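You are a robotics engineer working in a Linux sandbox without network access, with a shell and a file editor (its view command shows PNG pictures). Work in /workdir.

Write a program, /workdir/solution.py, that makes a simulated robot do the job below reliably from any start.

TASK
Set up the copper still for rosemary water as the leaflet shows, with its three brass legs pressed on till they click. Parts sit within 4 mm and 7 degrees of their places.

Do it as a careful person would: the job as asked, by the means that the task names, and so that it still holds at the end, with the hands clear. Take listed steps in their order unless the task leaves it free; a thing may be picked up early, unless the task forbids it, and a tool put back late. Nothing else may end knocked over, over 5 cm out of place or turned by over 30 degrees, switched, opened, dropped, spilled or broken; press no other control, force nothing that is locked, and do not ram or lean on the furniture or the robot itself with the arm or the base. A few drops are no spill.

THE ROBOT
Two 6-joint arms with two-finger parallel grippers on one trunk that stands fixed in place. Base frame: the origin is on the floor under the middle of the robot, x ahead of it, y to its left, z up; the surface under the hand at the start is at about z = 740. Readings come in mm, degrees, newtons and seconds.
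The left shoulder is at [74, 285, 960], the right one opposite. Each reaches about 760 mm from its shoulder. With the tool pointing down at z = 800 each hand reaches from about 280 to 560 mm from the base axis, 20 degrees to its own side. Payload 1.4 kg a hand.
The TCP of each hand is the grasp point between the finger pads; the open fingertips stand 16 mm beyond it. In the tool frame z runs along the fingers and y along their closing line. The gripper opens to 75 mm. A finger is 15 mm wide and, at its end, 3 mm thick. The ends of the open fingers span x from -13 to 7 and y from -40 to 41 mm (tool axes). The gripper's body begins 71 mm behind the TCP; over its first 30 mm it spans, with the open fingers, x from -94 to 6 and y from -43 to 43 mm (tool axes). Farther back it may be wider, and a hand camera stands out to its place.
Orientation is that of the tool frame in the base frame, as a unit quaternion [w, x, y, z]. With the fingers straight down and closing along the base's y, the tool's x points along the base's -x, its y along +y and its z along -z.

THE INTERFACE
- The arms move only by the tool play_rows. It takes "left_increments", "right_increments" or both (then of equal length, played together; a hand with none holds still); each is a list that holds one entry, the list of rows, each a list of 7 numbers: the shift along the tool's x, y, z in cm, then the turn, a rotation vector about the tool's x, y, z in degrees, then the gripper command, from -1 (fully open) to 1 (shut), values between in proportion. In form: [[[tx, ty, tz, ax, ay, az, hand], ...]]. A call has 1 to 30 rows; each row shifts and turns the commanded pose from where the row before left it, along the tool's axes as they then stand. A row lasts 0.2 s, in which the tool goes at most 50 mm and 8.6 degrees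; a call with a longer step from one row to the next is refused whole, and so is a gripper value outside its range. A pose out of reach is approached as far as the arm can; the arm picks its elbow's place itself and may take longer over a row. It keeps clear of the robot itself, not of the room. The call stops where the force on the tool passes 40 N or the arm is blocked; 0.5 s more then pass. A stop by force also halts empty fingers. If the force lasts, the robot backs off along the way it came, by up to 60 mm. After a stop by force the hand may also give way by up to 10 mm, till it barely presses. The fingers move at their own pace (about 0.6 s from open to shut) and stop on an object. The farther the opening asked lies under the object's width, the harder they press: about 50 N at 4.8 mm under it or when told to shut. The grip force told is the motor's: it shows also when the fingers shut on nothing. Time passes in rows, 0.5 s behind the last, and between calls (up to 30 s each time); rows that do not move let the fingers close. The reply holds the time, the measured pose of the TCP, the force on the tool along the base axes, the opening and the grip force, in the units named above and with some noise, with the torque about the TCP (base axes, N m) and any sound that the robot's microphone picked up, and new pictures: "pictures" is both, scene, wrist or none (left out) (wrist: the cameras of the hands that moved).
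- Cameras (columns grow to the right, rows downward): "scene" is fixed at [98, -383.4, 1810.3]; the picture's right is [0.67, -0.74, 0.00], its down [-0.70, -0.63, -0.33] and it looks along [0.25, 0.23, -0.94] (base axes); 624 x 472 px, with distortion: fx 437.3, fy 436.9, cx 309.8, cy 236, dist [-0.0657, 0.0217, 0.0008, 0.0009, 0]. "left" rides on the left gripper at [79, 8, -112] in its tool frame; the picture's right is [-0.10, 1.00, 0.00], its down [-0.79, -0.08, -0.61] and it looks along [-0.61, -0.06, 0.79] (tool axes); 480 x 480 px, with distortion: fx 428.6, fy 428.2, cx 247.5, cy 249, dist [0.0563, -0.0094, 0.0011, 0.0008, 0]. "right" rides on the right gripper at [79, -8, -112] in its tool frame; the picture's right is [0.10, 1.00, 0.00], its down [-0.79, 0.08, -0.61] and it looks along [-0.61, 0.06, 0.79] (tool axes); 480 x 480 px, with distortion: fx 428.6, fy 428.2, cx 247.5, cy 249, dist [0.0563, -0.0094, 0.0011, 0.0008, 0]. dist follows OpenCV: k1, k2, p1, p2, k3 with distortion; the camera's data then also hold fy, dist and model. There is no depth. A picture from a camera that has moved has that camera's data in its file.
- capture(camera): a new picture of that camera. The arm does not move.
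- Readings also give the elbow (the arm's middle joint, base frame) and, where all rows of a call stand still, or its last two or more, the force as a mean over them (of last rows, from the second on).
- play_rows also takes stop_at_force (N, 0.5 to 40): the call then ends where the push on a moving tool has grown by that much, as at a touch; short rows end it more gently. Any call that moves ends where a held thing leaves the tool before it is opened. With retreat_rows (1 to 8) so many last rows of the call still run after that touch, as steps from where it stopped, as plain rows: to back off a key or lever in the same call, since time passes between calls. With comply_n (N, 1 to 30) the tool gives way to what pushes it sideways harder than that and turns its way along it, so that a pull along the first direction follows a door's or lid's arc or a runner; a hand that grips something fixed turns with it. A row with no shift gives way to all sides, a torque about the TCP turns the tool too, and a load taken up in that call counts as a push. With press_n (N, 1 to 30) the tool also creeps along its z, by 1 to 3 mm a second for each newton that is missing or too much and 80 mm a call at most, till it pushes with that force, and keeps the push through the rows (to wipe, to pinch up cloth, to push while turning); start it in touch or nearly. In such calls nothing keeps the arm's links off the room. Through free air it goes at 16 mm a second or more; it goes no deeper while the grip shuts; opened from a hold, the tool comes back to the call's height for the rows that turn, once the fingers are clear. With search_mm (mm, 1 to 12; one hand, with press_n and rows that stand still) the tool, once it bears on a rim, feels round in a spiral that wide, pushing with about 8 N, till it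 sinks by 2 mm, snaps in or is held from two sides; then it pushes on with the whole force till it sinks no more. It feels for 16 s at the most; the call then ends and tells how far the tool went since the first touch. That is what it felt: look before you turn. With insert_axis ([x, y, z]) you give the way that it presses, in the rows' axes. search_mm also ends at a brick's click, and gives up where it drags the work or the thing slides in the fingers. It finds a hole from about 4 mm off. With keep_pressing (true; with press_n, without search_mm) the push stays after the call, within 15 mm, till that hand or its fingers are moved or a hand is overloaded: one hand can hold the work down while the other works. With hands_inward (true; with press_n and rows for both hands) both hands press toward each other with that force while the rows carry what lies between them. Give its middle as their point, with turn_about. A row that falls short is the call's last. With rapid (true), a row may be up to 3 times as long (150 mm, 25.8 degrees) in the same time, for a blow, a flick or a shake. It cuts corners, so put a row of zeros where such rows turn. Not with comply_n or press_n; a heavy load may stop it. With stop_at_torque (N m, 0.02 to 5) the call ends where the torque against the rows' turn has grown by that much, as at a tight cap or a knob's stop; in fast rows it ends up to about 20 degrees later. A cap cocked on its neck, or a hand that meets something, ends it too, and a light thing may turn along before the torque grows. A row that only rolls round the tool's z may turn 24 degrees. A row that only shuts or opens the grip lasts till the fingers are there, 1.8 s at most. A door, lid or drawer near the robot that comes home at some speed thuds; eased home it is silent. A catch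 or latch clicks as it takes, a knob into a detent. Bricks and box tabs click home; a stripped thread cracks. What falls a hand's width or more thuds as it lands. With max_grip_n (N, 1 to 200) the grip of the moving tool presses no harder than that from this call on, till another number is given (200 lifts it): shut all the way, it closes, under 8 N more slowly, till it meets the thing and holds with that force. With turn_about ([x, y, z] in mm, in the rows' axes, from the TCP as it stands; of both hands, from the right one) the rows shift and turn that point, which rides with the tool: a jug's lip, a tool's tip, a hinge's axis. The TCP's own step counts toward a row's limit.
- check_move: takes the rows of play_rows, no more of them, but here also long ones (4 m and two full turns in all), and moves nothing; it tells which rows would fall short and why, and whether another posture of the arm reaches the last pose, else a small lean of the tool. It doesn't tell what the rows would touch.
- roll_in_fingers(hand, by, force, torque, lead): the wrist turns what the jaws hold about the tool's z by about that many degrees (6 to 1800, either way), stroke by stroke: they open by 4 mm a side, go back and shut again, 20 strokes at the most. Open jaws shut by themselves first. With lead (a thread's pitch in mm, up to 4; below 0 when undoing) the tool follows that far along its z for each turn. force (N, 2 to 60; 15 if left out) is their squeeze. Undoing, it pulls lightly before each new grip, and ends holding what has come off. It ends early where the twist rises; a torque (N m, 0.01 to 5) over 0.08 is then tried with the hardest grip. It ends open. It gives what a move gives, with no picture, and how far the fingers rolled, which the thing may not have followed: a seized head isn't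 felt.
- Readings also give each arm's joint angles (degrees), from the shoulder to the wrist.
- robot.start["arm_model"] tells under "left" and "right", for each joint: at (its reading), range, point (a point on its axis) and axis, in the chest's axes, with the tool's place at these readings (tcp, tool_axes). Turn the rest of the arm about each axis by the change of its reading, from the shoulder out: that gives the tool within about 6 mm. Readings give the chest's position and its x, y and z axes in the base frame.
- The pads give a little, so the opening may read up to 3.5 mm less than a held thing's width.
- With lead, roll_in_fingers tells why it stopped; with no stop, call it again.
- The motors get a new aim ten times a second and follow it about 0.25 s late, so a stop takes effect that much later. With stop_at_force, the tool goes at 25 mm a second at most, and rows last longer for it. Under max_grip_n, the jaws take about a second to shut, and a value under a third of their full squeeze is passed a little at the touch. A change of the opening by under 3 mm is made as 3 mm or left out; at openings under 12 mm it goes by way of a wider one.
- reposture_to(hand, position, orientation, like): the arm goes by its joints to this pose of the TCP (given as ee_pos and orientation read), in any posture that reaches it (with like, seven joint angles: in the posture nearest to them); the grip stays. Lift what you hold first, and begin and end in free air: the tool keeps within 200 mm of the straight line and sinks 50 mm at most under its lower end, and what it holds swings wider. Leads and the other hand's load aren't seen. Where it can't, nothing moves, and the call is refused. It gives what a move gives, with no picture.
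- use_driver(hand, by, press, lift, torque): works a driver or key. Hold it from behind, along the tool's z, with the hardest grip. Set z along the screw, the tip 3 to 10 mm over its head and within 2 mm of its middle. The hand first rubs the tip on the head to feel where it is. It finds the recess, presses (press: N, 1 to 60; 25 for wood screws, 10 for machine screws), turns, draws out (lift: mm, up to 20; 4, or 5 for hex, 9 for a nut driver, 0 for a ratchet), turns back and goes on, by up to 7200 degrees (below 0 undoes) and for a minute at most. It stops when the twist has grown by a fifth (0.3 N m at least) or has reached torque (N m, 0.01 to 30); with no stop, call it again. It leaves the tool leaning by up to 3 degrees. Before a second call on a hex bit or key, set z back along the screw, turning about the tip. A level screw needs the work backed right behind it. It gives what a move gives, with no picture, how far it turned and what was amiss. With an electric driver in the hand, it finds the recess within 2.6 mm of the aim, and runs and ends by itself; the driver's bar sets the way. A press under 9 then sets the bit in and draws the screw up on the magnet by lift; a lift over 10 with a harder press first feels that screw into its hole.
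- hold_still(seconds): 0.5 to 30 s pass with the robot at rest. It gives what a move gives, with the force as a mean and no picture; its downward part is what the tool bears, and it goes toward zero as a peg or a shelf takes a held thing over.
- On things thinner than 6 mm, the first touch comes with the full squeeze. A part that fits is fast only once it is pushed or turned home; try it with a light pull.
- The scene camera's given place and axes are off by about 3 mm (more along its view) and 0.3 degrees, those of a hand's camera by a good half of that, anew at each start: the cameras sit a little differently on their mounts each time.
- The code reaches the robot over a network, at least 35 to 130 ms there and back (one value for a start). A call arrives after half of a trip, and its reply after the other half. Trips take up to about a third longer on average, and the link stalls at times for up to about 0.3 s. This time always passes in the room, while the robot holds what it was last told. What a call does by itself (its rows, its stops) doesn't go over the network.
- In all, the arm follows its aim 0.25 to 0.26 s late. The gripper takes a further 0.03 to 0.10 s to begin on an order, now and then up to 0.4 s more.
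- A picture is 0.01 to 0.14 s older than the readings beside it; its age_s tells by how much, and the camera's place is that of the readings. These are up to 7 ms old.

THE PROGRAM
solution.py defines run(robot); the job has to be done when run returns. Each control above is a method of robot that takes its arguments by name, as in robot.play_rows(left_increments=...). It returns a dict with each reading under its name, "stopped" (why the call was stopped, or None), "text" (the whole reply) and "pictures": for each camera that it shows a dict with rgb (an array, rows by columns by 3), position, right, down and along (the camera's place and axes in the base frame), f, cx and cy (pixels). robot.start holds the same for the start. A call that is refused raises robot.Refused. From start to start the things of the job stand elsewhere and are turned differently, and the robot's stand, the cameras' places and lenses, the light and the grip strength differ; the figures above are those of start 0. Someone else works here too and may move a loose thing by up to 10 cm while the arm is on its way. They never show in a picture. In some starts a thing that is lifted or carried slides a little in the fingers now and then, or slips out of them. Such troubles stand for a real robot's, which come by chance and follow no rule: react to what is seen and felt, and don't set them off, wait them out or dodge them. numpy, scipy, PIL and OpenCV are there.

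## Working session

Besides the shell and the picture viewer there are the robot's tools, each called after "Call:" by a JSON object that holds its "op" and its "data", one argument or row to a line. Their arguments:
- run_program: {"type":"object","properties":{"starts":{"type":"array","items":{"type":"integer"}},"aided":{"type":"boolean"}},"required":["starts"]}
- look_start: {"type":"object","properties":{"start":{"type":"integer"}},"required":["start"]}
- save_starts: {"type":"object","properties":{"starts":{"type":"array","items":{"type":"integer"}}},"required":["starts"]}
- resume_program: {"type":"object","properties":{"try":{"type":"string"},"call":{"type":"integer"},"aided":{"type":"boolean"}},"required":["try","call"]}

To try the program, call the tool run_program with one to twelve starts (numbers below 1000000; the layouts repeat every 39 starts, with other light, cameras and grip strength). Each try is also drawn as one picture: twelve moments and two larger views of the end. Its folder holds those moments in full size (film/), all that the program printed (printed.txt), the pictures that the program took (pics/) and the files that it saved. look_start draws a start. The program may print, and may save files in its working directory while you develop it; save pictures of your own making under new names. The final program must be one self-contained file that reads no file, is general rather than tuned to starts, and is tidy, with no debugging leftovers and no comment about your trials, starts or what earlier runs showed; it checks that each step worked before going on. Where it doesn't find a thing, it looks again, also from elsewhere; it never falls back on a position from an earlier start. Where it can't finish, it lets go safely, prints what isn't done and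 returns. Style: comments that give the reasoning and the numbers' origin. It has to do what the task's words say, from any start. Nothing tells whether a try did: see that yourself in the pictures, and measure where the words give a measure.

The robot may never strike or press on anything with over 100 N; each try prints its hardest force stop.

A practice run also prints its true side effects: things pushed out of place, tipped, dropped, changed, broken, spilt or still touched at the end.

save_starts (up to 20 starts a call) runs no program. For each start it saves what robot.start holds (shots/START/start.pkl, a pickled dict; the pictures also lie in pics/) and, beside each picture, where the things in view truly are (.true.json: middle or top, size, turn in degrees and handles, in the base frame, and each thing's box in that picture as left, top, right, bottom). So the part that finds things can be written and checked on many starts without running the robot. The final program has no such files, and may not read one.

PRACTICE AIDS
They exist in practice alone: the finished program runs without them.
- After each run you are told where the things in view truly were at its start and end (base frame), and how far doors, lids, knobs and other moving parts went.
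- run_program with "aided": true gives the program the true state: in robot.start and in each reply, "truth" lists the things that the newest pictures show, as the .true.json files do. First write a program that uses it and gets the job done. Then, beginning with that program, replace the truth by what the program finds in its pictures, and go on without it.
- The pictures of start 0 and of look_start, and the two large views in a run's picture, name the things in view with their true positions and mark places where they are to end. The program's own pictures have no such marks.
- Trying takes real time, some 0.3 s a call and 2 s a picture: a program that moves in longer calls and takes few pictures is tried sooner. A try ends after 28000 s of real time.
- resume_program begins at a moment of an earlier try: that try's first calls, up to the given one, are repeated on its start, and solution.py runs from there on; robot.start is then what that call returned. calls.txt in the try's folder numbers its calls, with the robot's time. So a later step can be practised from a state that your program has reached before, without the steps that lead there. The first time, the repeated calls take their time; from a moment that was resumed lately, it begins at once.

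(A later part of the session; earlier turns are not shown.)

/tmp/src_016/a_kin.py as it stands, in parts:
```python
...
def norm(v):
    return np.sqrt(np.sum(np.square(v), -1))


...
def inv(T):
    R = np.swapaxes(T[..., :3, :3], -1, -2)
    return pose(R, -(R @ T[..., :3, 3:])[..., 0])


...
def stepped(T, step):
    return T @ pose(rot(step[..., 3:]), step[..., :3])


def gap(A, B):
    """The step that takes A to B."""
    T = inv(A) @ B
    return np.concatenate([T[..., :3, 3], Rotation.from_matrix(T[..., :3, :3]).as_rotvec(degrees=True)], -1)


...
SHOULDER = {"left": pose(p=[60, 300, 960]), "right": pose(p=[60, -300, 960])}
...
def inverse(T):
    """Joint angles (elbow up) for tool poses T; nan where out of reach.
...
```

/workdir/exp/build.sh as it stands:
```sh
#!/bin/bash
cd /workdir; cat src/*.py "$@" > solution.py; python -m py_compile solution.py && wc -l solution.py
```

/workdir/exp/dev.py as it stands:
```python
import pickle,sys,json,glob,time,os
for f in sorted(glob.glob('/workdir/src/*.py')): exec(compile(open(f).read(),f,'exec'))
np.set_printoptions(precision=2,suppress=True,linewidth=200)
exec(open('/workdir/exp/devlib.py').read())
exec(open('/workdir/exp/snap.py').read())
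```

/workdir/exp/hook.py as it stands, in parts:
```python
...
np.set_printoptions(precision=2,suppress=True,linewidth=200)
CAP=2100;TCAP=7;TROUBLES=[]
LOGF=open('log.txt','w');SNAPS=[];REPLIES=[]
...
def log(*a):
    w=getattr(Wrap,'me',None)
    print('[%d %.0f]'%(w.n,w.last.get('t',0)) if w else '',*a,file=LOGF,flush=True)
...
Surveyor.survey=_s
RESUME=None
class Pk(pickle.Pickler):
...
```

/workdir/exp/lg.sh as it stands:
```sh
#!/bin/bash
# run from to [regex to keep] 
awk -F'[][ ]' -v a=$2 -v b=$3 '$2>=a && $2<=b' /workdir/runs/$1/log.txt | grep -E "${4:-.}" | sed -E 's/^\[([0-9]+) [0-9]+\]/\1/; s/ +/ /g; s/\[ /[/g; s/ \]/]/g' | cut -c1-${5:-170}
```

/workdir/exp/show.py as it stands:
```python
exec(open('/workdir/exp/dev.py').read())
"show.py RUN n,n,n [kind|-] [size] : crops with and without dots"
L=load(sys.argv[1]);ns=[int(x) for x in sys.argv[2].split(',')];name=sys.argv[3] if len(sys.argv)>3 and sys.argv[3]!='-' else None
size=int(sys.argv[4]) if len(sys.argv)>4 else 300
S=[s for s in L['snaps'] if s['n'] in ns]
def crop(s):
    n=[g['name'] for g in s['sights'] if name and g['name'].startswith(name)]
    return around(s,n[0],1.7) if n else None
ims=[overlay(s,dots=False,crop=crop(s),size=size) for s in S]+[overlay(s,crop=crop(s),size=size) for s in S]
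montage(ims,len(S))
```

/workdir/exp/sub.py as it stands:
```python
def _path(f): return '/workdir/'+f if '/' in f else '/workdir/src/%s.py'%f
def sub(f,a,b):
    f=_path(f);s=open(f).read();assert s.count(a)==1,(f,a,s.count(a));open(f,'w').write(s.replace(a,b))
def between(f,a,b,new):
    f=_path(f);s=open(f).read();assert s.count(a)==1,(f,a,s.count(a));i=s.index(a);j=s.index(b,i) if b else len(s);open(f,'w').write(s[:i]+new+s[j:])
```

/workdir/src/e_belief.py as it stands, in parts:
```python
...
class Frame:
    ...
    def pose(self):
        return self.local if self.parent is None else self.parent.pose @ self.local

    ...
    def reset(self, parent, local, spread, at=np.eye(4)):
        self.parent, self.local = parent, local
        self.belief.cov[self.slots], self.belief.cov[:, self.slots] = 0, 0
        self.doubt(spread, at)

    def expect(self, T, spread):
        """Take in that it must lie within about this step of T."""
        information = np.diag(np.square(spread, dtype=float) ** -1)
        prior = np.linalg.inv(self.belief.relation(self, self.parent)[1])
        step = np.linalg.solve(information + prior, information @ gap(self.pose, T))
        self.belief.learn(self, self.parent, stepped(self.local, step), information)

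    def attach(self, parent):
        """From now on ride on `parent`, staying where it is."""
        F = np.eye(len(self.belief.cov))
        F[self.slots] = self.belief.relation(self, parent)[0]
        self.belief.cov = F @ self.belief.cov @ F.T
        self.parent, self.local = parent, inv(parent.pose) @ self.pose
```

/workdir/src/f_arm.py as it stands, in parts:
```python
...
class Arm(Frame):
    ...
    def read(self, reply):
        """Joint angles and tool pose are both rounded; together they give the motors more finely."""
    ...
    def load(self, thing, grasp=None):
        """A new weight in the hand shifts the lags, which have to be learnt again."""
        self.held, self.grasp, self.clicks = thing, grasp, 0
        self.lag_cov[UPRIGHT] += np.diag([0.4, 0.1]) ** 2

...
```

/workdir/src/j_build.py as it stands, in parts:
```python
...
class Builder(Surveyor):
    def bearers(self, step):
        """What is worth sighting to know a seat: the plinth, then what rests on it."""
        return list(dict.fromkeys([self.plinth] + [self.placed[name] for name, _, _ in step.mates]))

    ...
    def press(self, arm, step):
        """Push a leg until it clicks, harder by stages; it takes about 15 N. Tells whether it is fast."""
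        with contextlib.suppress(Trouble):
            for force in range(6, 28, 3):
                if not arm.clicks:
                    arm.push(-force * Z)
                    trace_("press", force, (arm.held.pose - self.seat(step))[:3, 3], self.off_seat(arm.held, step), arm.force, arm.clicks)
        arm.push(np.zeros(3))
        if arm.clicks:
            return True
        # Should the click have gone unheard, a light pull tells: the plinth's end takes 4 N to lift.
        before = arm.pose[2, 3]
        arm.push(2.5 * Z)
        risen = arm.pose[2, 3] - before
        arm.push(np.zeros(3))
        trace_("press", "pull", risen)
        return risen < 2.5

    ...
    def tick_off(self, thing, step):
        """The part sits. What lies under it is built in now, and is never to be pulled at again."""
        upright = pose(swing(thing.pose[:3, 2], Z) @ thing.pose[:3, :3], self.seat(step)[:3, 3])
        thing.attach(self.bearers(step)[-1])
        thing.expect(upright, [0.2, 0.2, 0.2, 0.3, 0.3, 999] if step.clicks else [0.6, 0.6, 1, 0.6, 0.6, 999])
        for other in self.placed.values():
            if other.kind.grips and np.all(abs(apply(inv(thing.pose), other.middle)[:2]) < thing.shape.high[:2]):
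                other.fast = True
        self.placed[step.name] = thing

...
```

```bash
cd /workdir && exp/lg.sh 020_start30 830 1400 'plan|hover|down|seen|press|rele|TROU' 120 | head -80
```

```text
838 hover leg 3 [0.18 0.18 -0.] 0.25 0.6 [0.55 19.38 0.45] [1, 2, 3]
840 down 4 [0.64 -0.4 9.12] [0.76 9.12 0.13] [-5.4 -2.2 1.8]
843 down 4 [-0.53 0.24 6.54] [0.58 6.54 0.11] [0.5 -0.3 1.1]
844 down -2 [-0.01 0.45 1.02] [0.45 1.02 0.12] [-2. -2. 1.2]
846 seen [0. 0.34 1.28] [0.34 1.28 0.18]
847 press 6 [-2.07 0.09 -0.73] [2.07 -0.73 0.63] [0.8 0.4 6.4] 0
848 press 9 [-3.02 0.08 -1.48] [3.02 -1.48 0.91] [2.7 0.4 11.2] 0
853 press pull 3.47
860 hover leg 3 [-2.55 -2.76 -0.] -3.58 0.77 [2.41 18.97 0.09] [1, 2, 3]
869 hover leg 3 [1.26 0.87 -0.] 1.52 0.19 [1.82 17.83 0.49] [1, 2, 3]
873 hover leg 3 [-0.14 -0.14 -0.] -0.19 0.19 [0.12 19.26 0.59] [1, 2, 3]
875 down 4 [0.38 0.14 9.94] [0.4 9.94 0.57] [0.6 -0.9 2.9]
878 down 4 [-0.28 -0.16 9.17] [0.33 9.17 0.41] [-3.5 -1.5 1.8]
881 down 4 [1. 0.53 10.51] [1.13 10.51 0.51] [-3.3 -1.5 2.3]
883 seen [1.11 0.48 10.58] [1.21 10.58 0.49]
893 hover leg 3 [0.51 -0.21 -0.] 0.34 0.48 [0.58 18.03 0.51] [1, 2, 3]
895 down 4 [0.76 1.67 11.75] [2.3 11.75 0.57] [0.3 -0.4 3.1]
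898 down 4 [3.94 2.73 10.94] [5.29 10.94 1.13] [-1.9 -1.2 3.4]
901 down 4 [0.06 0. 7.77] [0.55 7.77 0.37] [-0.3 -0.1 0.4]
903 seen [-0.81 -0.09 6.81] [0.51 6.81 0.28]
904 press 6 [-3.62 -1.15 -0.42] [3.8 -0.42 0.94] [-0.2 -1.8 4.5] 0
905 press 9 [-4.64 -1.4 -1.62] [4.85 -1.62 1.27] [1.8 1.6 8.9] 0
910 press pull 3.19
917 hover leg 3 [2.11 0.94 -0.] 2.3 0.51 [3.22 16.7 0.55] [1, 2, 3]
921 hover leg 3 [1.72 0.41 -0.] 1.7 0.59 [2.01 16.28 0.32] [1, 2, 3]
925 hover leg 3 [0.65 -0.41 -0.] 0.36 0.71 [1.11 16.33 0.55] [1, 2, 3]
927 down 4 [-0.46 0.57 3.97] [0.49 3.97 0.41] [0.1 0.6 0.2]
928 down -2 [0.13 0.9 1.18] [0.22 1.18 0.37] [-0.5 -1. 2.4]
930 seen [0.03 0.75 1.45] [0.04 1.45 0.55]
931 press 6 [-1.55 -0.69 -0.75] [1.7 -0.75 0.83] [-1.6 -0.5 7.3] 0
932 press 9 [-2.83 -0.23 -1.84] [2.84 -1.84 0.83] [3.3 1.1 11.8] 0
937 press pull 4.15
944 hover leg 3 [-1.2 -0.78 -0.] -1.43 0.07 [1.53 15.19 0.43] [1, 2, 3]
946 down 4 [-0.14 -0.14 9.87] [0.69 9.87 0.14] [-0.5 0. 2.2]
949 down 4 [0.15 0.02 10.06] [0.96 10.06 0.12] [0.6 0.5 3.1]
952 down 4 [0.63 0.15 10.01] [1.37 10.01 0.17] [0.3 -0.3 2.5]
954 seen [0.09 -0.35 9.99] [0.63 9.99 0.39]
964 hover leg 3 [1.26 0.68 0.] 1.43 0.46 [1.48 14.36 0.78] [1, 2, 3]
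966 down 4 [-0.72 -0.01 9.44] [0.29 9.44 0.56] [-2.9 -2. 2.7]
969 down 4 [-0.21 0.7 9.64] [1.12 9.64 0.43] [0.8 0.1 3.4]
972 down 4 [-0.15 0.23 6.9] [0.91 6.9 0.55] [-0.1 0.6 0.8]
973 down -2 [0.48 0.32 1.25] [1.54 1.25 0.49] [-1. 0. 2.]
975 seen [-0.7 -0.12 1.23] [0.3 1.23 1.02]
976 press 6 [-1.09 -0.75 -0.99] [1.33 -0.99 1.38] [-2. -2.8 7.5] 0
981 press pull 4.61
984 TROUBLE the leg 3 does not go in
1004 hover leg 3 [-0.13 -0.18 -0.] -0.2 0.37 [0.93 19.32 0.75] [1, 2, 3]
1006 down 4 [0.06 -0.15 5.68] [0.16 5.68 0.68] [-1.7 -0.5 1.]
1007 down -2 [0.67 0.19 0.98] [0.7 0.98 0.68] [-0.3 -1.1 2.1]
1009 seen [0.48 0.23 1.1] [0.54 1.1 0.48]
1010 press 6 [-1.4 -0.17 -1.08] [1.41 -1.08 0.62] [-0.2 0.3 6.3] 0
1015 press pull 4.27
1029 hover leg 3 [-0.41 -1.26 -0.] -0.98 0.79 [0.92 19.82 0.34] [1, 2, 3]
1038 hover leg 3 [2.41 -0.03 -0.] 2.08 1.36 [2.39 17.94 0.49] [1, 2, 3]
1047 hover leg 3 [0.65 -0.89 -0.] 0.13 1.13 [1.23 18.19 0.06] [1, 2, 3]
1064 hover leg 3 [-1.05 -0.7 -0.] -1.26 0.38 [1.55 17.96 0.5] [1, 2, 3]
1066 down 4 [0.13 0.41 10.03] [0.43 10.03 0.56] [0. 0.6 1.1]
1069 down 4 [0.08 0.67 9.94] [0.67 9.94 0.52] [-1.3 -0.7 2.8]
1072 down 4 [0.81 1.13 10.64] [1.39 10.64 0.68] [1.1 -0.4 2.5]
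1074 seen [1.04 1.04 10.68] [1.47 10.68 0.82]
1086 hover leg 3 [0.19 -0.06 -0.] 0.13 0.25 [0.4 18.27 0.15] [1, 2, 3]
1088 down 4 [-0.15 0.28 9.01] [0.23 9.01 0.33] [-0.2 -0.3 0.4]
1091 down 4 [-0.97 0.49 7.57] [0.62 7.57 0.25] [0.3 0.3 0.4]
1094 down 4 [-0.69 0.51 5.26] [0.36 5.26 0.14] [-0.4 -0.2 0.7]
1095 down -2 [-0.58 0.53 1.56] [0.29 1.56 0.15] [-0.1 1. 1.9]
1097 seen [-0.64 0.35 1.78] [0.26 1.78 0.12]
1098 press 6 [-1.27 -0.42 -0.31] [1.34 -0.31 0.17] [2.6 1.2 5.7] 0
1103 press pull 6.51
1110 hover leg 3 [0.66 -0.07 -0.] 0.54 0.6 [1.61 18.73 0.43] [1, 2, 3]
1112 down 4 [-0.22 0.48 6.91] [0.18 6.91 0.35] [-1.4 -0.6 1.3]
1113 down -2 [0.21 0.75 2.86] [0.49 2.86 0.52] [1.6 1.6 2.]
1115 seen [-0.07 0.7 2.8] [0.2 2.8 0.51]
1116 press 6 [-1.63 -0.82 -1.17] [1.82 -1.17 0.42] [-0.4 0.6 7.3] 0
1121 press pull 6.12
1128 hover leg 3 [0.89 0.6 -0.] 1.07 0.22 [2.13 17.75 0.43] [1, 2, 3]
1130 down 4 [1.11 0.88 10.09] [1.2 10.09 0.44] [-2.4 -1.9 2.2]
1133 down 4 [0.47 0.35 7.81] [0.75 7.81 0.65] [-0.3 0.7 1.2]
1136 down 4 [0.17 0.35 7.54] [0.57 7.54 0.66] [-3.3 -0.4 0.7]
1138 seen [0.31 0.35 7.68] [0.65 7.68 0.66]
1139 press 6 [-5.31 -2.49 -0.13] [5.87 -0.13 1.23] [3.8 1.6 3.4] 0
```

View /workdir/runs/020_start30/film.png

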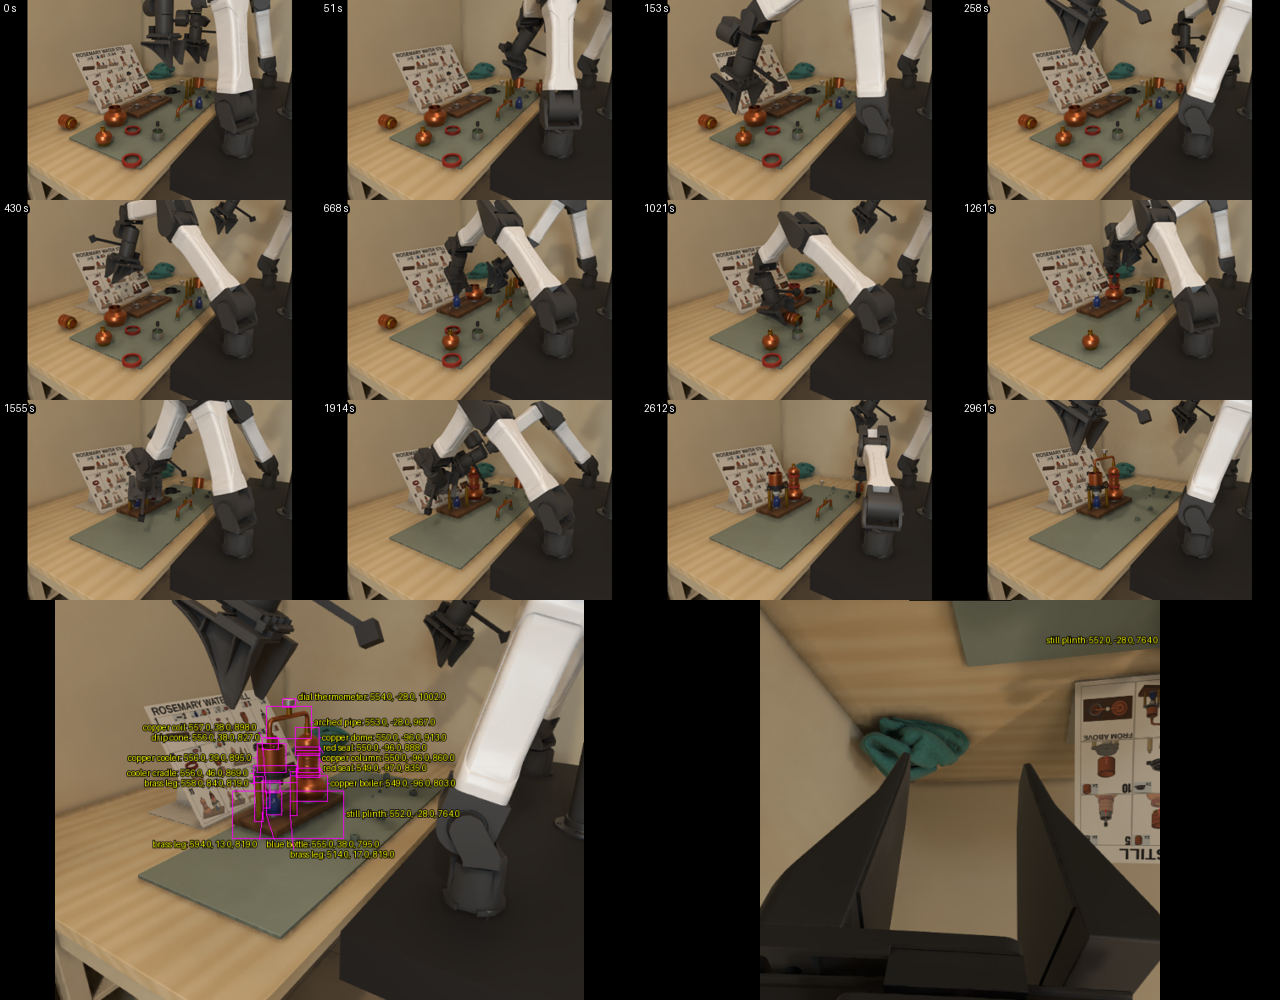

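```bash
cd /workdir && python - <<'EOF'
import pickle
L=pickle.load(open('runs/020_start30/log.pkl','rb'))
for r in L['replies']:
    if 846<=r['n']<=851 or r['n'] in (977,):
        x=r['r'];side='left' if 'left_increments' in r['args'] or r['args'].get('hand')=='left' else 'right'
        print(r['n'],r['name'],side,x['stopped'],x[side+'_joint angles'],x[side+'_force'])
        if r['n'] in(849,):print(x['text'][:500])
EOF
exp/lg.sh 020_start30 780 1480 'plan|TROU|rele' 150; exp/lg.sh 020_start30 1349 1450 'press' 150
```

```text
846 play_rows left None [11.5, 42.2, 0.0, 91.9, 7.9, 49.2, -46.8] [-0.8, 0.6, 1.3]
847 play_rows right None [33.8, 52.1, 0.0, 69.3, 10.8, 104.6, 9.5] [0.8, 0.4, 6.4]
848 play_rows right None [33.8, 52.3, 0.0, 69.1, 11.2, 104.5, 9.4] [2.7, 0.4, 11.2]
849 play_rows right stopped in row 3 (right hand): the arm was blocked; the commanded pose is now the measured one [33.7, 52.4, 0.0, 68.5, 11.1, 105.0, 9.5] [0.4, 1.0, -0.8]
t: 1671.8
left_ee_pos: [560.3, 112.0, 836.0]
left_orientation: [0.391, 0.531, 0.718, -0.221]
left_force: [-0.1, 0.2, -0.1]
left_moment: [-0.04, 0.06, 0.0]
left_gripper_width: 75.1
left_finger_force: 0.1
left_joint angles: [11.5, 42.1, 0.0, 91.8, 7.9, 49.3, -46.8]
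left_elbow: [252.9, 260.9, 1156.1]
right_ee_pos: [592.8, 12.7, 856.2]
right_orientation: [0.419, -0.138, 0.897, 0.037]
right_force: [0.4, 1.0, -0.8]
right_moment: [0.03, -0.07, -0.01]
right_gripper_width: 12.6
right_finger_force: 51.9
r
850 reposture_to right None [33.6, 52.4, 0.0, 68.5, 11.2, 104.9, 9.5] [-0.5, -0.9, -0.7]
851 play_rows right None [33.7, 52.4, 0.0, 68.3, 11.4, 105.0, 9.5] [-2.3, -2.3, -0.5]
977 play_rows right stopped in row 3 (right hand): the arm was blocked; the commanded pose is now the measured one [34.0, 49.5, 0.0, 79.1, -4.0, 106.1, 7.5] [1.0, -0.5, -0.7]
801 released leg 2 [6.14 3.24 0.21]
801 plan leg 3 5.25 right 50 14 23 False [429.25 -325.56 799.18]
984 TROUBLE the leg 3 does not go in
1175 TROUBLE the leg 3 does not go in
1338 TROUBLE the leg 3 does not go in
1349 TROUBLE the leg 3 cannot be seated as it is held
1349 plan leg 3 5.18 left 40 14 17 False [337.99 260.04 801.1]
1401 released leg 3 [1.49 -0.29 0.47]
1401 plan cradle 5.47 right 40 69 20 False [556.01 -287.86 756.31]
1471 released cradle [0.85 -0.04 0.16]
1471 plan cooler 5.23 right 50 60 23 False [452.8 -466.9 775.22]
1393 press 6 [-0.5 0.11 -1.44] [0.51 -1.44 0.21] [4.1 -1.2 9.2] 0
1394 press 9 [-1.44 0.66 -3.] [1.59 -3. 0.39] [-2.5 1.5 9.9] 0
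1395 press 12 [-2.58 0.57 -4.26] [2.64 -4.26 0.79] [0.5 -0.5 13.1] 0
```

```bash
cd /workdir && cat > exp/sum.py <<'EOF'
"sum.py RUN : attempts per step, for each start of a run"
import sys,glob,re
for d in sorted(glob.glob('/workdir/runs/%s_start*'%sys.argv[1]),key=lambda d:int(d.split('start')[1])):
    out=[];cur=None
    for l in open(d+'/log.txt'):
        m=re.match(r'\[(\d+) (\d+)\] (\w+) (.*)',l)
        if not m: continue
        n,tag,rest=int(m[1]),m[3],m[4]
        if tag=='SURVEY': out.append(['survey%d'%n,''])
        if tag=='plan':
            w=re.match(r'(.*?) ([\d.]+) (left|right) (-?\d+) (\d+) (\d+) (\w+)',rest)
            out.append([w[1].split()[-1][:4] if 'leg' not in w[1] else w[1].replace(' ',''),'(%s%s%s)'%(w[3][0],w[4],'>' if w[7]=='True' else '')])
        if tag=='seen': out[-1][1]+='s'
        if tag=='TROUBLE': out[-1][1]+='!'
    print(d.split('_')[-1],' '.join(a+b for a,b in out))
EOF
python exp/sum.py 020; for s in 3 7 14 23 30 35; do grep -c . runs/020_start$s/log.txt; grep "END" runs/020_start$s/log.txt | cut -c1-30; done | paste - - ; python - <<'EOF'
import pickle
for s in (3,7,14,23,30,35):
    L=pickle.load(open('/workdir/runs/020_start%d/log.pkl'%s,'rb'))
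    print(s,[(t['name'][:9],t['centre'][2],t.get('tilt',0)) for t in L['truth'] if t['name'] in('herb basket','drip cone','blue bottle')], 'heard',[(r['n'],r['r'].get('heard')) for r in L['replies'] if r['r'].get('heard')])
EOF
```

```text
start3 survey206 boil(l20)s bott(r10)s seal(l20)s cone(r20)s colu(l120>) colu(l80)s bask(r20)s seal(l20)s dome(l30)s leg1(r10)s leg2(r10)s leg3(r10)s crad(r10)s cool(r10)s coil(r20)s pipe(r20)s ther(r30)s
start7 survey283 boil(l30)s bott(r10)s seal(r20)s cone(r10)s colu(l140>) colu(l70)s bask(r20)s seal(r30)s dome(l80)s leg1(r10)s leg2(r10)s leg3(r20)s crad(r20)s cool(r20)s coil(r30)s pipe(r30)s ther(r30)s
start14 survey291 boil(l30)s bott(r-100>) bott(r60)s seal(l30)s cone(r30)s colu(l30)s bask(r30)s seal(r40)s dome(l80)s leg1(r20)s leg2(r20)s leg3(r10)s crad(r20)s cool(r20)s coil(r40)s pipe(r30)ss ther(r40)s
start23 survey205 boil(l10)s bott(r10)s seal(l20)s cone(r10)s colu(l10)s bask(l20)s seal(l20)s dome(l20)s leg1(r20)s leg2(r20)s leg3(r10)s crad(r10)s cool(r30)s coil(r70)s pipe(l30)s ther(r30)s
start30 survey183 boil(l50)s bott(l30)s seal(l50)! seal(r50)s cone(r40)s colu(l140>) colu(l80)s bask(r40)s seal(l50)s dome(r60)s leg1(l50)s leg2(r30)ss leg3(r50)ssssss!ssssss!ssssss!! leg3(l40)s crad(r40)ss cool(r50)s coil(l70)s! pipe(r50)s ther(r50)! ther(r50)s
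start35 survey227 boil(l10)s bott(l10)! bott(r0)s seal(l10)s cone(r50)s colu(l10)s bask(l10)s seal(l10)s dome(l20)s leg1(l20)s leg2(l30)s leg3(r20)s crad(r20)s cool(r20)s coil(r60)s pipe(l20)s ther(r50)! ther(r40)s
682	[1035 2074] END cpu 128 18 pli
724	[1129 2229] END cpu 137 18 pli
736	[1167 2198] END cpu 135 18 pli
679	[1024 1928] END cpu 129 18 pli
1285	[1715 2961] END cpu 158 18 pli
716	[1083 2063] END cpu 133 18 pli
3 [('herb bask', 876.0, 0), ('blue bott', 795.0, 0), ('drip cone', 827.0, 0)] heard [(667, 'snap'), (720, 'snap'), (778, 'snap')]
7 [('drip cone', 827.0, 0), ('herb bask', 876.0, 0), ('blue bott', 795.0, 0)] heard [(778, 'snap'), (830, 'snap'), (880, 'snap')]
14 [('herb bask', 876.0, 0), ('blue bott', 795.0, 0), ('drip cone', 827.0, 0)] heard [(764, 'snap'), (835, 'snap'), (884, 'snap')]
23 [('herb bask', 876.0, 0), ('blue bott', 795.0, 0), ('drip cone', 827.0, 0)] heard [(644, 'snap'), (702, 'snap'), (763, 'snap')]
30 [('herb bask', 876.0, 0), ('blue bott', 795.0, 0), ('drip cone', 827.0, 0)] heard [(723, 'snap'), (797, 'snap'), (1396, 'snap')]
35 [('herb bask', 876.0, 0), ('blue bott', 795.0, 0), ('drip cone', 827.0, 0)] heard [(697, 'snap'), (753, 'snap'), (818, 'snap')]
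```

```bash
cd /workdir && cat > /tmp/g.py <<'EOF'
exec(open('/workdir/exp/dev.py').read())
import re,glob
def poseof(x,side): return pose(Rotation.from_quat(np.roll(x[side+'_orientation'],-1)).as_matrix(),x[side+'_ee_pos'])
for run in sys.argv[1:]:
    L=pickle.load(open('/workdir/runs/%s/log.pkl'%run,'rb'))
    ns={int(m[1]) for l in open('/workdir/runs/%s/log.txt'%run) if (m:=re.match(r'\[(\d+) \d+\] press \d',l))}
    aim={};out=[]
    for r in L['replies']:
        x=r['r'];a=r['args']
        if r['name']=='reposture_to': aim[a['hand']]=pose(Rotation.from_quat(np.roll(a['orientation'],-1)).as_matrix(),a['position'])
        for side in ('left','right'):
            if side+'_increments' in a:
                for row in a[side+'_increments'][0]: aim[side]=stepped(aim[side],np.array(row[:6])*[10,10,10,1,1,1])
                if (r['n'] in ns or x['stopped']) and r['n']<1050 or 1390<r['n']<1398:
                    g=gap(poseof(x,side),aim[side])
                    out.append('%d:%.0fmm/%.0f°/%.0fN%s%s'%(r['n'],norm(g[:3]),norm(g[3:]),x[side+'_force'][2],'!' if x['stopped'] else '','*' if x.get('heard') else ''))
    print(run,' '.join(out))
EOF
python /tmp/g.py 020_start30 020_start7 020_start35
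```

```text
020_start30 720:59mm/10°/10N 721:86mm/15°/11N 722:110mm/19°/13N 723:143mm/25°/1N!* 795:60mm/10°/7N 796:83mm/14°/12N 797:106mm/18°/15N* 847:64mm/10°/6N 848:94mm/15°/11N 849:126mm/20°/-1N! 904:57mm/9°/4N 905:93mm/15°/9N 906:126mm/21°/0N! 931:67mm/11°/7N 932:98mm/16°/12N 933:133mm/22°/-1N! 976:68mm/11°/8N 977:106mm/17°/-1N! 1010:70mm/11°/6N 1011:108mm/18°/-0N! 1391:9mm/0°/2N 1392:6mm/1°/-2N 1393:57mm/9°/9N 1394:84mm/13°/10N 1395:109mm/17°/13N 1396:138mm/22°/2N!*
020_start7 775:24mm/4°/7N 776:34mm/5°/11N 777:44mm/6°/13N 778:52mm/8°/16N* 827:24mm/3°/3N 828:37mm/5°/10N 829:48mm/6°/12N 830:58mm/8°/14N* 877:28mm/5°/7N 878:40mm/7°/10N 879:52mm/9°/14N 880:61mm/11°/17N*
020_start35 694:36mm/6°/7N 695:52mm/8°/11N 696:66mm/10°/10N 697:80mm/13°/16N* 750:45mm/7°/9N 751:63mm/11°/9N 752:80mm/14°/13N 753:96mm/17°/16N* 815:33mm/6°/6N 816:46mm/8°/8N 817:60mm/10°/15N 818:71mm/12°/16N*
```

```bash
cd /workdir && cat > /tmp/g.py <<'EOF'
exec(open('/workdir/exp/dev.py').read())
import re,glob
def poseof(x,side): return pose(Rotation.from_quat(np.roll(x[side+'_orientation'],-1)).as_matrix(),x[side+'_ee_pos'])
for run in sys.argv[1:]:
    L=pickle.load(open('/workdir/runs/%s/log.pkl'%run,'rb'))
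    ns={int(m[1]) for l in open('/workdir/runs/%s/log.txt'%run) if (m:=re.match(r'\[(\d+) \d+\] press \d',l))}
    aim={};prev=None
    for r in L['replies']:
        x=r['r'];a=r['args']
        if r['name']=='reposture_to': aim[a['hand']]=pose(Rotation.from_quat(np.roll(a['orientation'],-1)).as_matrix(),a['position'])
        for side in ('left','right'):
            if side+'_increments' in a:
                for row in a[side+'_increments'][0]: aim[side]=stepped(aim[side],np.array(row[:6])*[10,10,10,1,1,1])
                if x['stopped'] or (r['n'] in ns and norm(gap(poseof(x,side),aim[side])[:3])>85):
                    m=poseof(prev if x['stopped'] else x,side)
                    lead=inverse(inv(SHOULDER[side])@aim[side])-inverse(inv(SHOULDER[side])@m)
                    print(r['n'],side[0],'%.0f'%norm(aim[side][:3,3]-m[:3,3]),lead.round(1),len(a[side+'_increments'][0]),(x['stopped'] or '')[8:16],'dt %.1f'%(x['t']-prev['t']),x.get('heard') or '')
        prev=x
EOF
python /tmp/g.py 020_start30 020_start35 | head -40
```

```text
721 l 86 [ 0.1  3.7  2.6  8.4 -0.4  0. ] 3  dt 1.2 
722 l 110 [-0.1  4.7  3.4 10.7 -0.9 -0.2] 3  dt 1.2 
723 l 137 [ 0.   5.9  4.2 13.7 -1.  -0.2] 3 in row 3 dt 1.7 snap
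797 r 106 [-0.1  5.4  3.7  8.9 -0.2 -0.3] 3  dt 1.2 snap
848 r 94 [ 0.2  4.4  2.7  7.6 -1.8  0.1] 3  dt 1.2 
849 r 122 [ 0.2  5.8  3.3 10.6 -2.2  0.1] 3 in row 3 dt 1.7 
905 r 93 [ 0.1  4.2  2.6  7.9 -1.8  0.2] 3  dt 1.3 
906 r 122 [ 0.2  5.6  3.1 11.  -2.3  0.2] 3 in row 3 dt 1.7 
932 r 98 [ 0.1  4.4  2.5  8.9 -1.7  0.3] 3  dt 1.2 
933 r 128 [ 0.2  5.6  3.8 11.4 -2.2  0.2] 3 in row 3 dt 1.8 
977 r 102 [ 0.1  4.2  3.2  8.7 -1.8  0.2] 3 in row 3 dt 1.7 
1011 r 104 [ 0.2  4.4  3.   9.1 -1.8  0.2] 3 in row 3 dt 1.6 
1099 r 99 [ 0.2  4.   2.9  9.2 -1.9  0.1] 3 in row 3 dt 1.7 
1117 r 101 [ 0.2  4.   3.   9.2 -1.8 -0. ] 3 in row 3 dt 1.6 
1140 r 100 [ 0.2  4.   2.8  9.5 -1.7  0. ] 3 in row 3 dt 1.7 
1211 r 108 [ 0.1  4.6  2.8  9.9 -1.5  0.2] 3 in row 3 dt 1.7 
1235 r 108 [ 0.   4.3  3.  10.  -1.5 -0. ] 3 in row 3 dt 1.6 
1266 r 110 [ 0.   4.4  2.8 10.3 -1.3 -0.1] 3 in row 3 dt 1.7 
1306 r 116 [ 0.1  4.4  3.4 10.6 -1.2  0.1] 3 in row 3 dt 1.7 
1331 r 115 [ 0.1  4.3  3.3 10.8 -0.8 -0. ] 3 in row 3 dt 1.9 
1395 l 109 [-0.   5.2  3.9  8.1 -0.  -0.1] 3  dt 1.2 
1396 l 133 [-0.1  6.8  4.1 10.8 -0.  -0.1] 3 in row 3 dt 1.7 snap
753 l 96 [-0.1  5.6  3.5  7.8  0.1  0. ] 3  dt 1.3 snap
```

```bash
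cd /workdir && exp/lg.sh 020_start30 300 318 'dome|TROU' 110;  exp/lg.sh 020_start30 1590 1612 'coil|TROU|rele' 110; python exp/truth.py 020_start30 1595 1612 coil cooler | cut -c1-120; python exp/truth.py 020_start30 290 318 dome plinth | cut -c1-120; python exp/show.py 020_start30 307,1601 - 400; ls runs/020_start30/state* | tr '\n' ' ' | sed 's/runs.020_start30.//g'
```

```text
307 see l dome q 0.01 e 0.06 n 65 chi 5 [0.3 -5.5 -0.9 -1.6 -0. -0.]
307 see l dome q 0.01 e 0.14 n 168 chi 16 [-5.3 -13.5 6. 6.7 13.3 -0.]
307 TROUBLE the dome is not where it was
310 see l dome q 0.00 e 0.04 n 232 chi 3 [0.4 2.8 1.9 -0.1 1.2 -0.]
310 see l dome q 0.00 e 0.07 n 230 chi 16 [3.6 7.9 15.9 8.3 4. -0.]
313 see l dome q 0.00 e 0.03 n 259 chi 5 [0.7 -2.1 3.3 -1.7 0.6 -0.]
313 see l dome q 0.00 e 0.07 n 246 chi 3 [-0.5 0.6 6.8 4.7 -2. 0.]
316 see l dome q 0.00 e 0.01 n 216 chi 4 [1.9 1. 0.1 -0.4 3.1 -0.1]
316 see l dome q 0.00 e 0.03 n 213 chi 11 [-2.5 18.8 -6.7 6.2 -0.6 0.]
1590 see r coil q 0.67 e 0.69 n 104 chi 0 [-0.1 -0.4 0.1 -0.3 0.1 -0.]
1590 hover coil [0.35 -0.46 0.] 0.53 0.26 [0.47 19.8 0.32] [1, 2, 3]
1593 see l coil q 0.57 e 0.63 n 69 chi 2 [1.6 1.1 0.2 0.8 -1.1 -0.]
1594 see r coil q 0.70 e 0.73 n 95 chi 2 [-0.4 0.7 0. 0. 0.3 0.]
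1598 see r coil q 0.73 e 0.76 n 51 chi 0 [-1. -0.2 -0.1 -0.2 0.7 -0.]
1601 see l coil q 0.78 e 0.82 n 70 chi 10 [-0.2 -1.4 -3.2 0.3 -0.1 0.]
1601 released coil [5.76 0.89 0.85]
1601 TROUBLE the coil is not where it was
1608 see l coil q 0.79 e 0.81 n 114 chi 7 [-0.7 2.1 -0.8 -0.2 -0.1 -0.]
1597 l true [1. 0. 3.] tilt 1  err [0.4 0.5 0. ] tilt 1.0  coo0.81
1598 r true [1. 0. 3.] tilt 1  err [ 0.1  0.2 -0. ] tilt 0.3  coo0.76 coi0.73
1601 l true [ 0. -1.  3.] tilt 0  err [ 4.5 -1.2  0.4] tilt 0.8  coo0.83 coi0.78
1608 l true [ 0. -1.  3.] tilt 0  err [ 2.5 -0.1  0. ] tilt 1.1  pli0.35 pli0.35 coi0.79
291 l true [-164.  318.   15.] tilt 0  err [94.  32.4 -1.5] tilt 0.7  pli0.47 bot0.70
292 r true [-164.  318.   15.] tilt 0  err [94.  32.4 -1.5] tilt 0.7  pli0.41 pli0.43 bot0.75
295 l true [-164.  318.   15.] tilt 0  err [94.1 32.3 -1.5] tilt 0.7  pli0.39 pli0.40 bot0.70
296 r true [-164.  318.   15.] tilt 0  err [94.1 32.3 -1.5] tilt 0.7  pli0.43 pli0.43 bot0.77
298 l true [-164.  318.   15.] tilt 0  err [94.1 32.3 -1.5] tilt 0.7  pli0.42 pli0.43 bot0.68
299 r true [-164.  318.   15.] tilt 0  err [94.1 32.3 -1.5] tilt 0.7  pli0.43 pli0.44 bot0.75
302 l true [-164.  318.   15.] tilt 0  err [94.1 32.3 -1.5] tilt 0.7  pli0.29 pli0.29 bot0.73
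307 l true [-164.  318.   15.] tilt 0  err [94.2 32.1 -1.5] tilt 0.7  pli0.46 dom0.01 dom0.01 sea0.67 her0.56
310 l true [-164.  318.   15.] tilt 0  err [94.2 32.1 -1.5] tilt 0.7  dom0.00 dom0.00
313 l true [-164.  318.   15.] tilt 0  err [94.2 32.1 -1.5] tilt 0.7  pli0.37 pli0.38 dom0.00 dom0.00
316 l true [-164.  318.   15.] tilt 0  err [94.2 32.2 -1.5] tilt 0.7  pli0.44 pli0.33 dom0.00 dom0.00
state_1349.pkl state_1401.pkl state_1471.pkl state_1515.pkl state_1608.pkl state_1649.pkl state_1655.pkl state_183.pkl state_243.pkl state_302.pkl state_333.pkl state_380.pkl state_434.pkl state_458.pkl state_504.pkl state_570.pkl state_610.pkl state_660.pkl state_728.pkl state_801.pkl 
```

View /workdir/v/o.png

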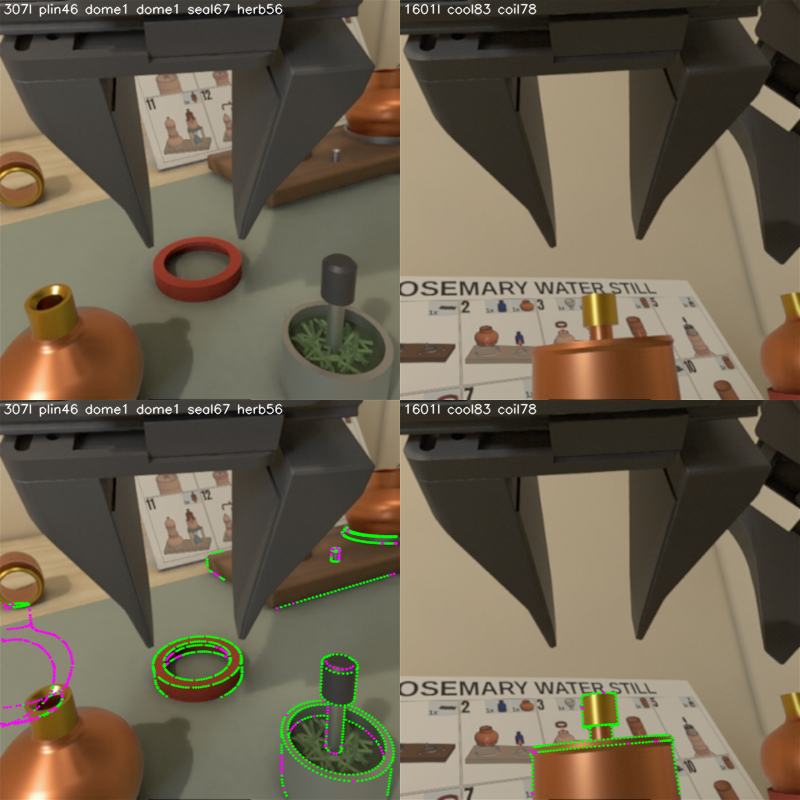

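```bash
cd /workdir && python - <<'EOF'
import pickle,glob
import numpy as np
for d in sorted(glob.glob('runs/020_start*'))+['runs/019_start22']:
    L=pickle.load(open(d+'/log.pkl','rb'));last={}
    for r in L['replies']:
        for t in r['r'].get('truth') or []:
            k=t['name']
            if k in('red seal','brass leg'): continue
            p=np.array(t['centre']);x=r['r']
            if k in last and np.linalg.norm(p-last[k][1])>8 and min(np.linalg.norm(p-x[s+'_ee_pos']) for s in('left','right'))>100 and np.linalg.norm(p-last[k][1])<120 and p[2]<800:
                print(d[-7:],k,last[k][0],r['n'],last[k][1],p)
            last[k]=(r['n'],p)
EOF
cat > /tmp/e.py <<'EOF'
exec(open('/workdir/exp/sub.py').read())
sub('j_build','''            for force in range(6, 28, 3):''','''            for force in np.arange(4, 27, 1.5):        # in larger steps the robot takes its arm for blocked''')
sub('j_build','''        thing.attach(self.bearers(step)[-1])
        thing.expect(upright, [0.2, 0.2, 0.2, 0.3, 0.3, 999] if step.clicks else [0.6, 0.6, 1, 0.6, 0.6, 999])
''','''        thing.attach(self.bearers(step)[-1])
        if step.clicks:
            thing.reset(self.plinth, inv(self.plinth.pose) @ upright, [0.2, 0.2, 0.2, 0.3, 0.3, 0])
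        thing.expect(upright, [0.6, 0.6, 1, 0.6, 0.6, 999])
''')
sub('exp/hook.py',"RESUME=None","RESUME=('020_start30',801)")
sub('exp/hook.py',"CAP=2100","CAP=905")
EOF
python /tmp/e.py && exp/build.sh exp/hook.py; sed -n '799,803p' runs/020_start30/calls.txt | cut -c1-100
```

```text
start30 copper dome 183 184 [478. 321. 779.] [387. 290. 779.]
2203 solution.py
799 1582.5 s play_rows
800 1585.7 s play_rows
801 1586.5 s play_rows
802 1592.9 s play_rows
803 1593.7 s reposture_to
```

Call:
{"op": "resume_program", "data": {
  "try": "020_start30",
  "call": 801,
  "aided": true
}}

```text
start 30: the program ran to its end; ended at 1744 s after 104 calls; force stops 0; side effects: st leg2 is still touched; picture: runs/021_start30/film.png
truly, at the start (base frame, mm): still plinth middle [551.0, -28.0, 764.0], turned 87.0 degrees; copper boiler middle [553.0, 182.0, 783.0], turned -90.0 degrees; red seal middle [449.0, 204.0, 753.0], turned -116.0 degrees; copper column middle [694.0, 303.0, 765.0], turned 90.0 degrees; herb basket middle [346.0, 192.0, 780.0], turned -90.0 degrees; red seal middle [336.0, 350.0, 753.0], turned 24.0 degrees; copper dome middle [478.0, 321.0, 779.0], turned 41.0 degrees; blue bottle middle [329.0, -147.0, 775.0], turned -95.0 degrees; drip cone middle [393.0, -368.0, 764.0], turned -69.0 degrees; cooler cradle middle [559.0, -283.0, 756.0], turned 89.0 degrees; copper cooler middle [458.0, -463.0, 774.0], turned -8.0 degrees; copper coil middle [300.0, -369.0, 795.0], turned -92.0 degrees; arched pipe middle [353.0, -40.0, 785.0], turned -90.0 degrees; dial thermometer middle [578.0, -470.0, 755.0], turned 50.0 degrees; brass leg middle [433.0, -230.0, 798.0], turned -90.0 degrees; brass leg middle [433.0, -276.0, 798.0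], turned -90.0 degrees
truly, at the end (base frame, mm): still plinth middle [552.0, -28.0, 764.0], turned 87.0 degrees; copper boiler middle [548.0, -96.0, 803.0], turned -125.0 degrees; red seal middle [549.0, -97.0, 835.0], turned -147.0 degrees; copper column middle [549.0, -97.0, 860.0], turned 95.0 degrees; red seal middle [550.0, -96.0, 888.0], turned 13.0 degrees; copper dome middle [550.0, -96.0, 913.0], turned 5.0 degrees; blue bottle middle [555.0, 37.0, 795.0], turned -65.0 degrees; drip cone middle [556.0, 37.0, 827.0], turned -23.0 degrees; cooler cradle middle [559.0, -283.0, 756.0], turned 89.0 degrees; copper cooler middle [458.0, -463.0, 774.0], turned -8.0 degrees; arched pipe middle [353.0, -40.0, 785.0], turned -90.0 degrees; dial thermometer middle [578.0, -470.0, 755.0], turned 50.0 degrees; brass leg middle [557.0, 84.0, 819.0], turned -61.0 degrees; brass leg middle [514.0, 17.0, 819.0], turned -75.0 degrees; brass leg middle [593.0, 13.0, 826.0], turned -59.0 degrees; still kit board middle [458.0, -40.0, 754.0], turned -90.0 degrees
FAILED leg 3 RuntimeError('dev cap')
```

```bash
cd /workdir; ls runs | tail -3; exp/lg.sh 021_start30 801 910 'plan|hover|down|seen|press|rele|TROU' 110 | head -60; python /tmp/g.py 021_start30 2>&1 | head -20
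```

```text
020_start35
020_start7
021_start30
801 plan leg 3 5.25 right 50 14 23 False [429.25 -325.56 799.18]
841 hover leg 3 [0.85 0.17 -0.] 0.82 0.37 [0.36 19.43 0.21] [1, 2, 3]
843 down 4 [-0.1 -0.6 4.28] [0.61 4.28 0.29] [-0.8 -0.9 0.4]
844 down -2 [0.62 -0.16 1.11] [0.64 1.11 0.25] [0.9 1. 3.6]
846 seen [0.77 -0.29 1.16] [0.82 1.16 0.56]
847 press 4.0 [-0.61 -0.81 -0.27] [1.02 -0.27 0.88] [-3.6 -1.9 4.9] 0
848 press 5.5 [-1.08 -0.49 -0.57] [1.19 -0.57 1.05] [-1.1 -0.9 5.6] 0
849 press 7.0 [-1.61 -0.55 -1.11] [1.7 -1.11 1.18] [-0.1 -1. 7.9] 0
850 press 8.5 [-2.54 -0.07 -1.75] [2.54 -1.75 1.42] [-3.1 -2.5 9.3] 0
851 press 10.0 [-3.3 -0.37 -2.55] [3.32 -2.55 1.58] [-3.1 -3.2 10.8] 0
856 press pull 2.9
863 hover leg 3 [-1.43 -0.19 -0.] -1.34 0.71 [1.53 15.58 0.31] [1, 2, 3]
870 hover leg 3 [1.94 1.51 -0.] 2.43 0.26 [2.6 14.85 0.55] [1, 2, 3]
874 hover leg 3 [-1.67 -0.95 -0.] -1.92 0.27 [1.68 16.62 0.5] [1, 2, 3]
878 hover leg 3 [-0.23 -0.03 -0.] -0.22 0.21 [0.57 17.18 0.52] [1, 2, 3]
880 down 4 [0.03 -0.17 6.22] [0.18 6.22 0.54] [0. 0.4 1.6]
881 down -2 [0.61 0.13 1.6] [0.63 1.6 0.54] [0. 0.7 0.9]
883 seen [0.58 0.06 1.59] [0.58 1.59 0.54]
884 press 4.0 [-0.71 -0.49 -0.53] [0.86 -0.53 0.76] [-6.3 -4.4 4.3] 0
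885 press 5.5 [-1.11 -0.22 -0.74] [1.13 -0.74 0.84] [-3.3 -1.5 6.5] 0
886 press 7.0 [-1.9 -0.36 -1.55] [1.93 -1.55 1.] [-6. -3.5 8.] 0
887 press 8.5 [-1.98 -0.49 -1.75] [2.04 -1.75 0.92] [2.8 1.9 11.1] 0
888 press 10.0 [-2.49 -0.79 -2.36] [2.61 -2.36 0.99] [1. 0.7 12.7] 0
893 press pull 4.5
903 hover leg 3 [0.06 0.24 -0.] 0.17 0.16 [0.19 18.46 0.07] [1, 2, 3]
905 down 4 [0.1 -0.19 7.48] [0.49 7.48 0.11] [-1.4 -0.5 0.8]
Traceback (most recent call last):
  File "/tmp/g.py", line 13, in <module>
    for row in a[side+'_increments'][0]: aim[side]=stepped(aim[side],np.array(row[:6])*[10,10,10,1,1,1])
                                                           ~~~^^^^^^
KeyError: 'left'
```

```bash
cd /workdir && cat > /tmp/g.py <<'EOF'
exec(open('/workdir/exp/dev.py').read())
import re,glob
def poseof(x,side): return pose(Rotation.from_quat(np.roll(x[side+'_orientation'],-1)).as_matrix(),x[side+'_ee_pos'])
rows=[]
for run in sys.argv[1:]:
    L=pickle.load(open('/workdir/runs/%s/log.pkl'%run,'rb'))
    ns={int(m[1]) for l in open('/workdir/runs/%s/log.txt'%run) if (m:=re.match(r'\[(\d+) \d+\] press \d',l))}
    aim={};prev=None
    for r in L['replies']:
        x=r['r'];a=r['args']
        if r['name']=='reposture_to': aim[a['hand']]=pose(Rotation.from_quat(np.roll(a['orientation'],-1)).as_matrix(),a['position'])
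        for side in ('left','right'):
            if side+'_increments' in a and side in aim:
                for row in a[side+'_increments'][0]: aim[side]=stepped(aim[side],np.array(row[:6])*[10,10,10,1,1,1])
                if x['stopped'] or (r['n'] in ns and norm(gap(poseof(x,side),aim[side])[:3])>88):
                    m=poseof(prev if x['stopped'] else x,side)
                    q=inverse(inv(SHOULDER[side])@aim[side]);lead=q-inverse(inv(SHOULDER[side])@m)
                    rows.append((norm(aim[side][:3,3]-m[:3,3]),'%s %d %s rot %.1f'%(run[:3]+run[-2:],r['n'],side[0],norm(gap(m,aim[side])[3:])),lead[1:5].round(1),'aim q',q[1:4].round(),'aim p',aim[side][:3,3].round(),(x['stopped'] or '')[8:16],x.get('heard') or ''))
        prev=x
for r in sorted(rows,key=lambda r:r[0]): print('%.0f'%r[0],*r[1:])
EOF
python /tmp/g.py 021_start30 020_start30 020_start35
```

```text
89 02130 850 r rot 14.0 [ 4.2  2.6  7.1 -1.4] aim q [58. 69. 20.] aim p [547. -10. 778.]  
90 02130 887 r rot 14.4 [ 4.2  2.3  7.8 -1.4] aim q [56. 73. 17.] aim p [546. -13. 778.]  
93 02030 905 r rot 14.8 [ 4.2  2.6  7.9 -1.8] aim q [55. 77. 13.] aim p [542. -11. 776.]  
94 02030 848 r rot 14.9 [ 4.4  2.7  7.6 -1.8] aim q [57. 72. 19.] aim p [542. -10. 776.]  
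96 02035 753 l rot 16.9 [5.6 3.5 7.8 0.1] aim q [39. 96. 29.] aim p [414.  61. 788.]  snap
98 02030 932 r rot 15.9 [ 4.4  2.5  8.9 -1.7] aim q [55. 78. 12.] aim p [541. -13. 772.]  
99 02030 1099 r rot 16.1 [ 4.   2.9  9.2 -1.9] aim q [53. 85.  1.] aim p [543. -14. 770.] in row 3 
100 02030 1140 r rot 16.4 [ 4.   2.8  9.5 -1.7] aim q [52. 89. -4.] aim p [542. -16. 769.] in row 3 
101 02030 1117 r rot 16.3 [ 4.   3.   9.2 -1.8] aim q [53. 88. -3.] aim p [543. -15. 768.] in row 3 
102 02030 977 r rot 16.1 [ 4.2  3.2  8.7 -1.8] aim q [54. 82.  5.] aim p [542. -14. 768.] in row 3 
102 02130 851 r rot 16.3 [ 5.   2.8  8.4 -1.5] aim q [58. 70. 22.] aim p [538. -14. 767.]  
104 02130 888 r rot 16.7 [ 4.8  3.   8.9 -1.5] aim q [57. 73. 18.] aim p [537. -17. 767.]  
104 02030 1011 r rot 16.5 [ 4.4  3.   9.1 -1.8] aim q [53. 85.  1.] aim p [540. -13. 765.] in row 3 
106 02030 797 r rot 18.0 [ 5.4  3.7  8.9 -0.2] aim q [43. 90. 24.] aim p [450. -35. 788.]  snap
108 02030 1211 r rot 17.2 [ 4.6  2.8  9.9 -1.5] aim q [53. 91. -8.] aim p [542. -17. 760.] in row 3 
108 02030 1235 r rot 17.3 [ 4.3  3.  10.  -1.5] aim q [ 53.  92. -12.] aim p [544. -16. 759.] in row 3 
109 02030 1395 l rot 17.3 [ 5.2  3.9  8.1 -0. ] aim q [57. 68. 29.] aim p [530.  40. 771.]  
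110 02030 1266 r rot 17.7 [ 4.4  2.8 10.3 -1.3] aim q [ 53.  94. -15.] aim p [546. -18. 757.] in row 3 
110 02030 722 l rot 18.9 [ 4.7  3.4 10.7 -0.9] aim q [ 38. 108.   1.] aim p [482. 113. 772.]  
115 02030 1331 r rot 18.5 [ 4.3  3.3 10.8 -0.8] aim q [ 54. 100. -29.] aim p [547. -18. 750.] in row 3 
116 02030 1306 r rot 18.5 [ 4.4  3.4 10.6 -1.2] aim q [ 53.  97. -22.] aim p [542. -16. 751.] in row 3 
117 02130 852 r rot 18.7 [ 5.7  3.3  9.8 -1.7] aim q [59. 70. 23.] aim p [529. -19. 757.] in row 3 
118 02130 889 r rot 19.1 [ 5.4  3.5 10.2 -1.7] aim q [57. 74. 20.] aim p [528. -23. 756.] in row 3 
122 02030 906 r rot 19.9 [ 5.6  3.1 11.  -2.3] aim q [56. 78. 16.] aim p [524. -21. 754.] in row 3 
122 02030 849 r rot 19.8 [ 5.8  3.3 10.6 -2.2] aim q [58. 72. 22.] aim p [525. -20. 755.] in row 3 
128 02030 933 r rot 20.8 [ 5.6  3.8 11.4 -2.2] aim q [56. 79. 15.] aim p [522. -23. 750.] in row 3 
133 02030 1396 l rot 21.7 [ 6.8  4.1 10.8 -0. ] aim q [59. 69. 32.] aim p [514.  48. 753.] in row 3 snap
137 02030 723 l rot 23.9 [ 5.9  4.2 13.7 -1. ] aim q [ 39. 109.   4.] aim p [462. 123. 756.] in row 3 snap
```

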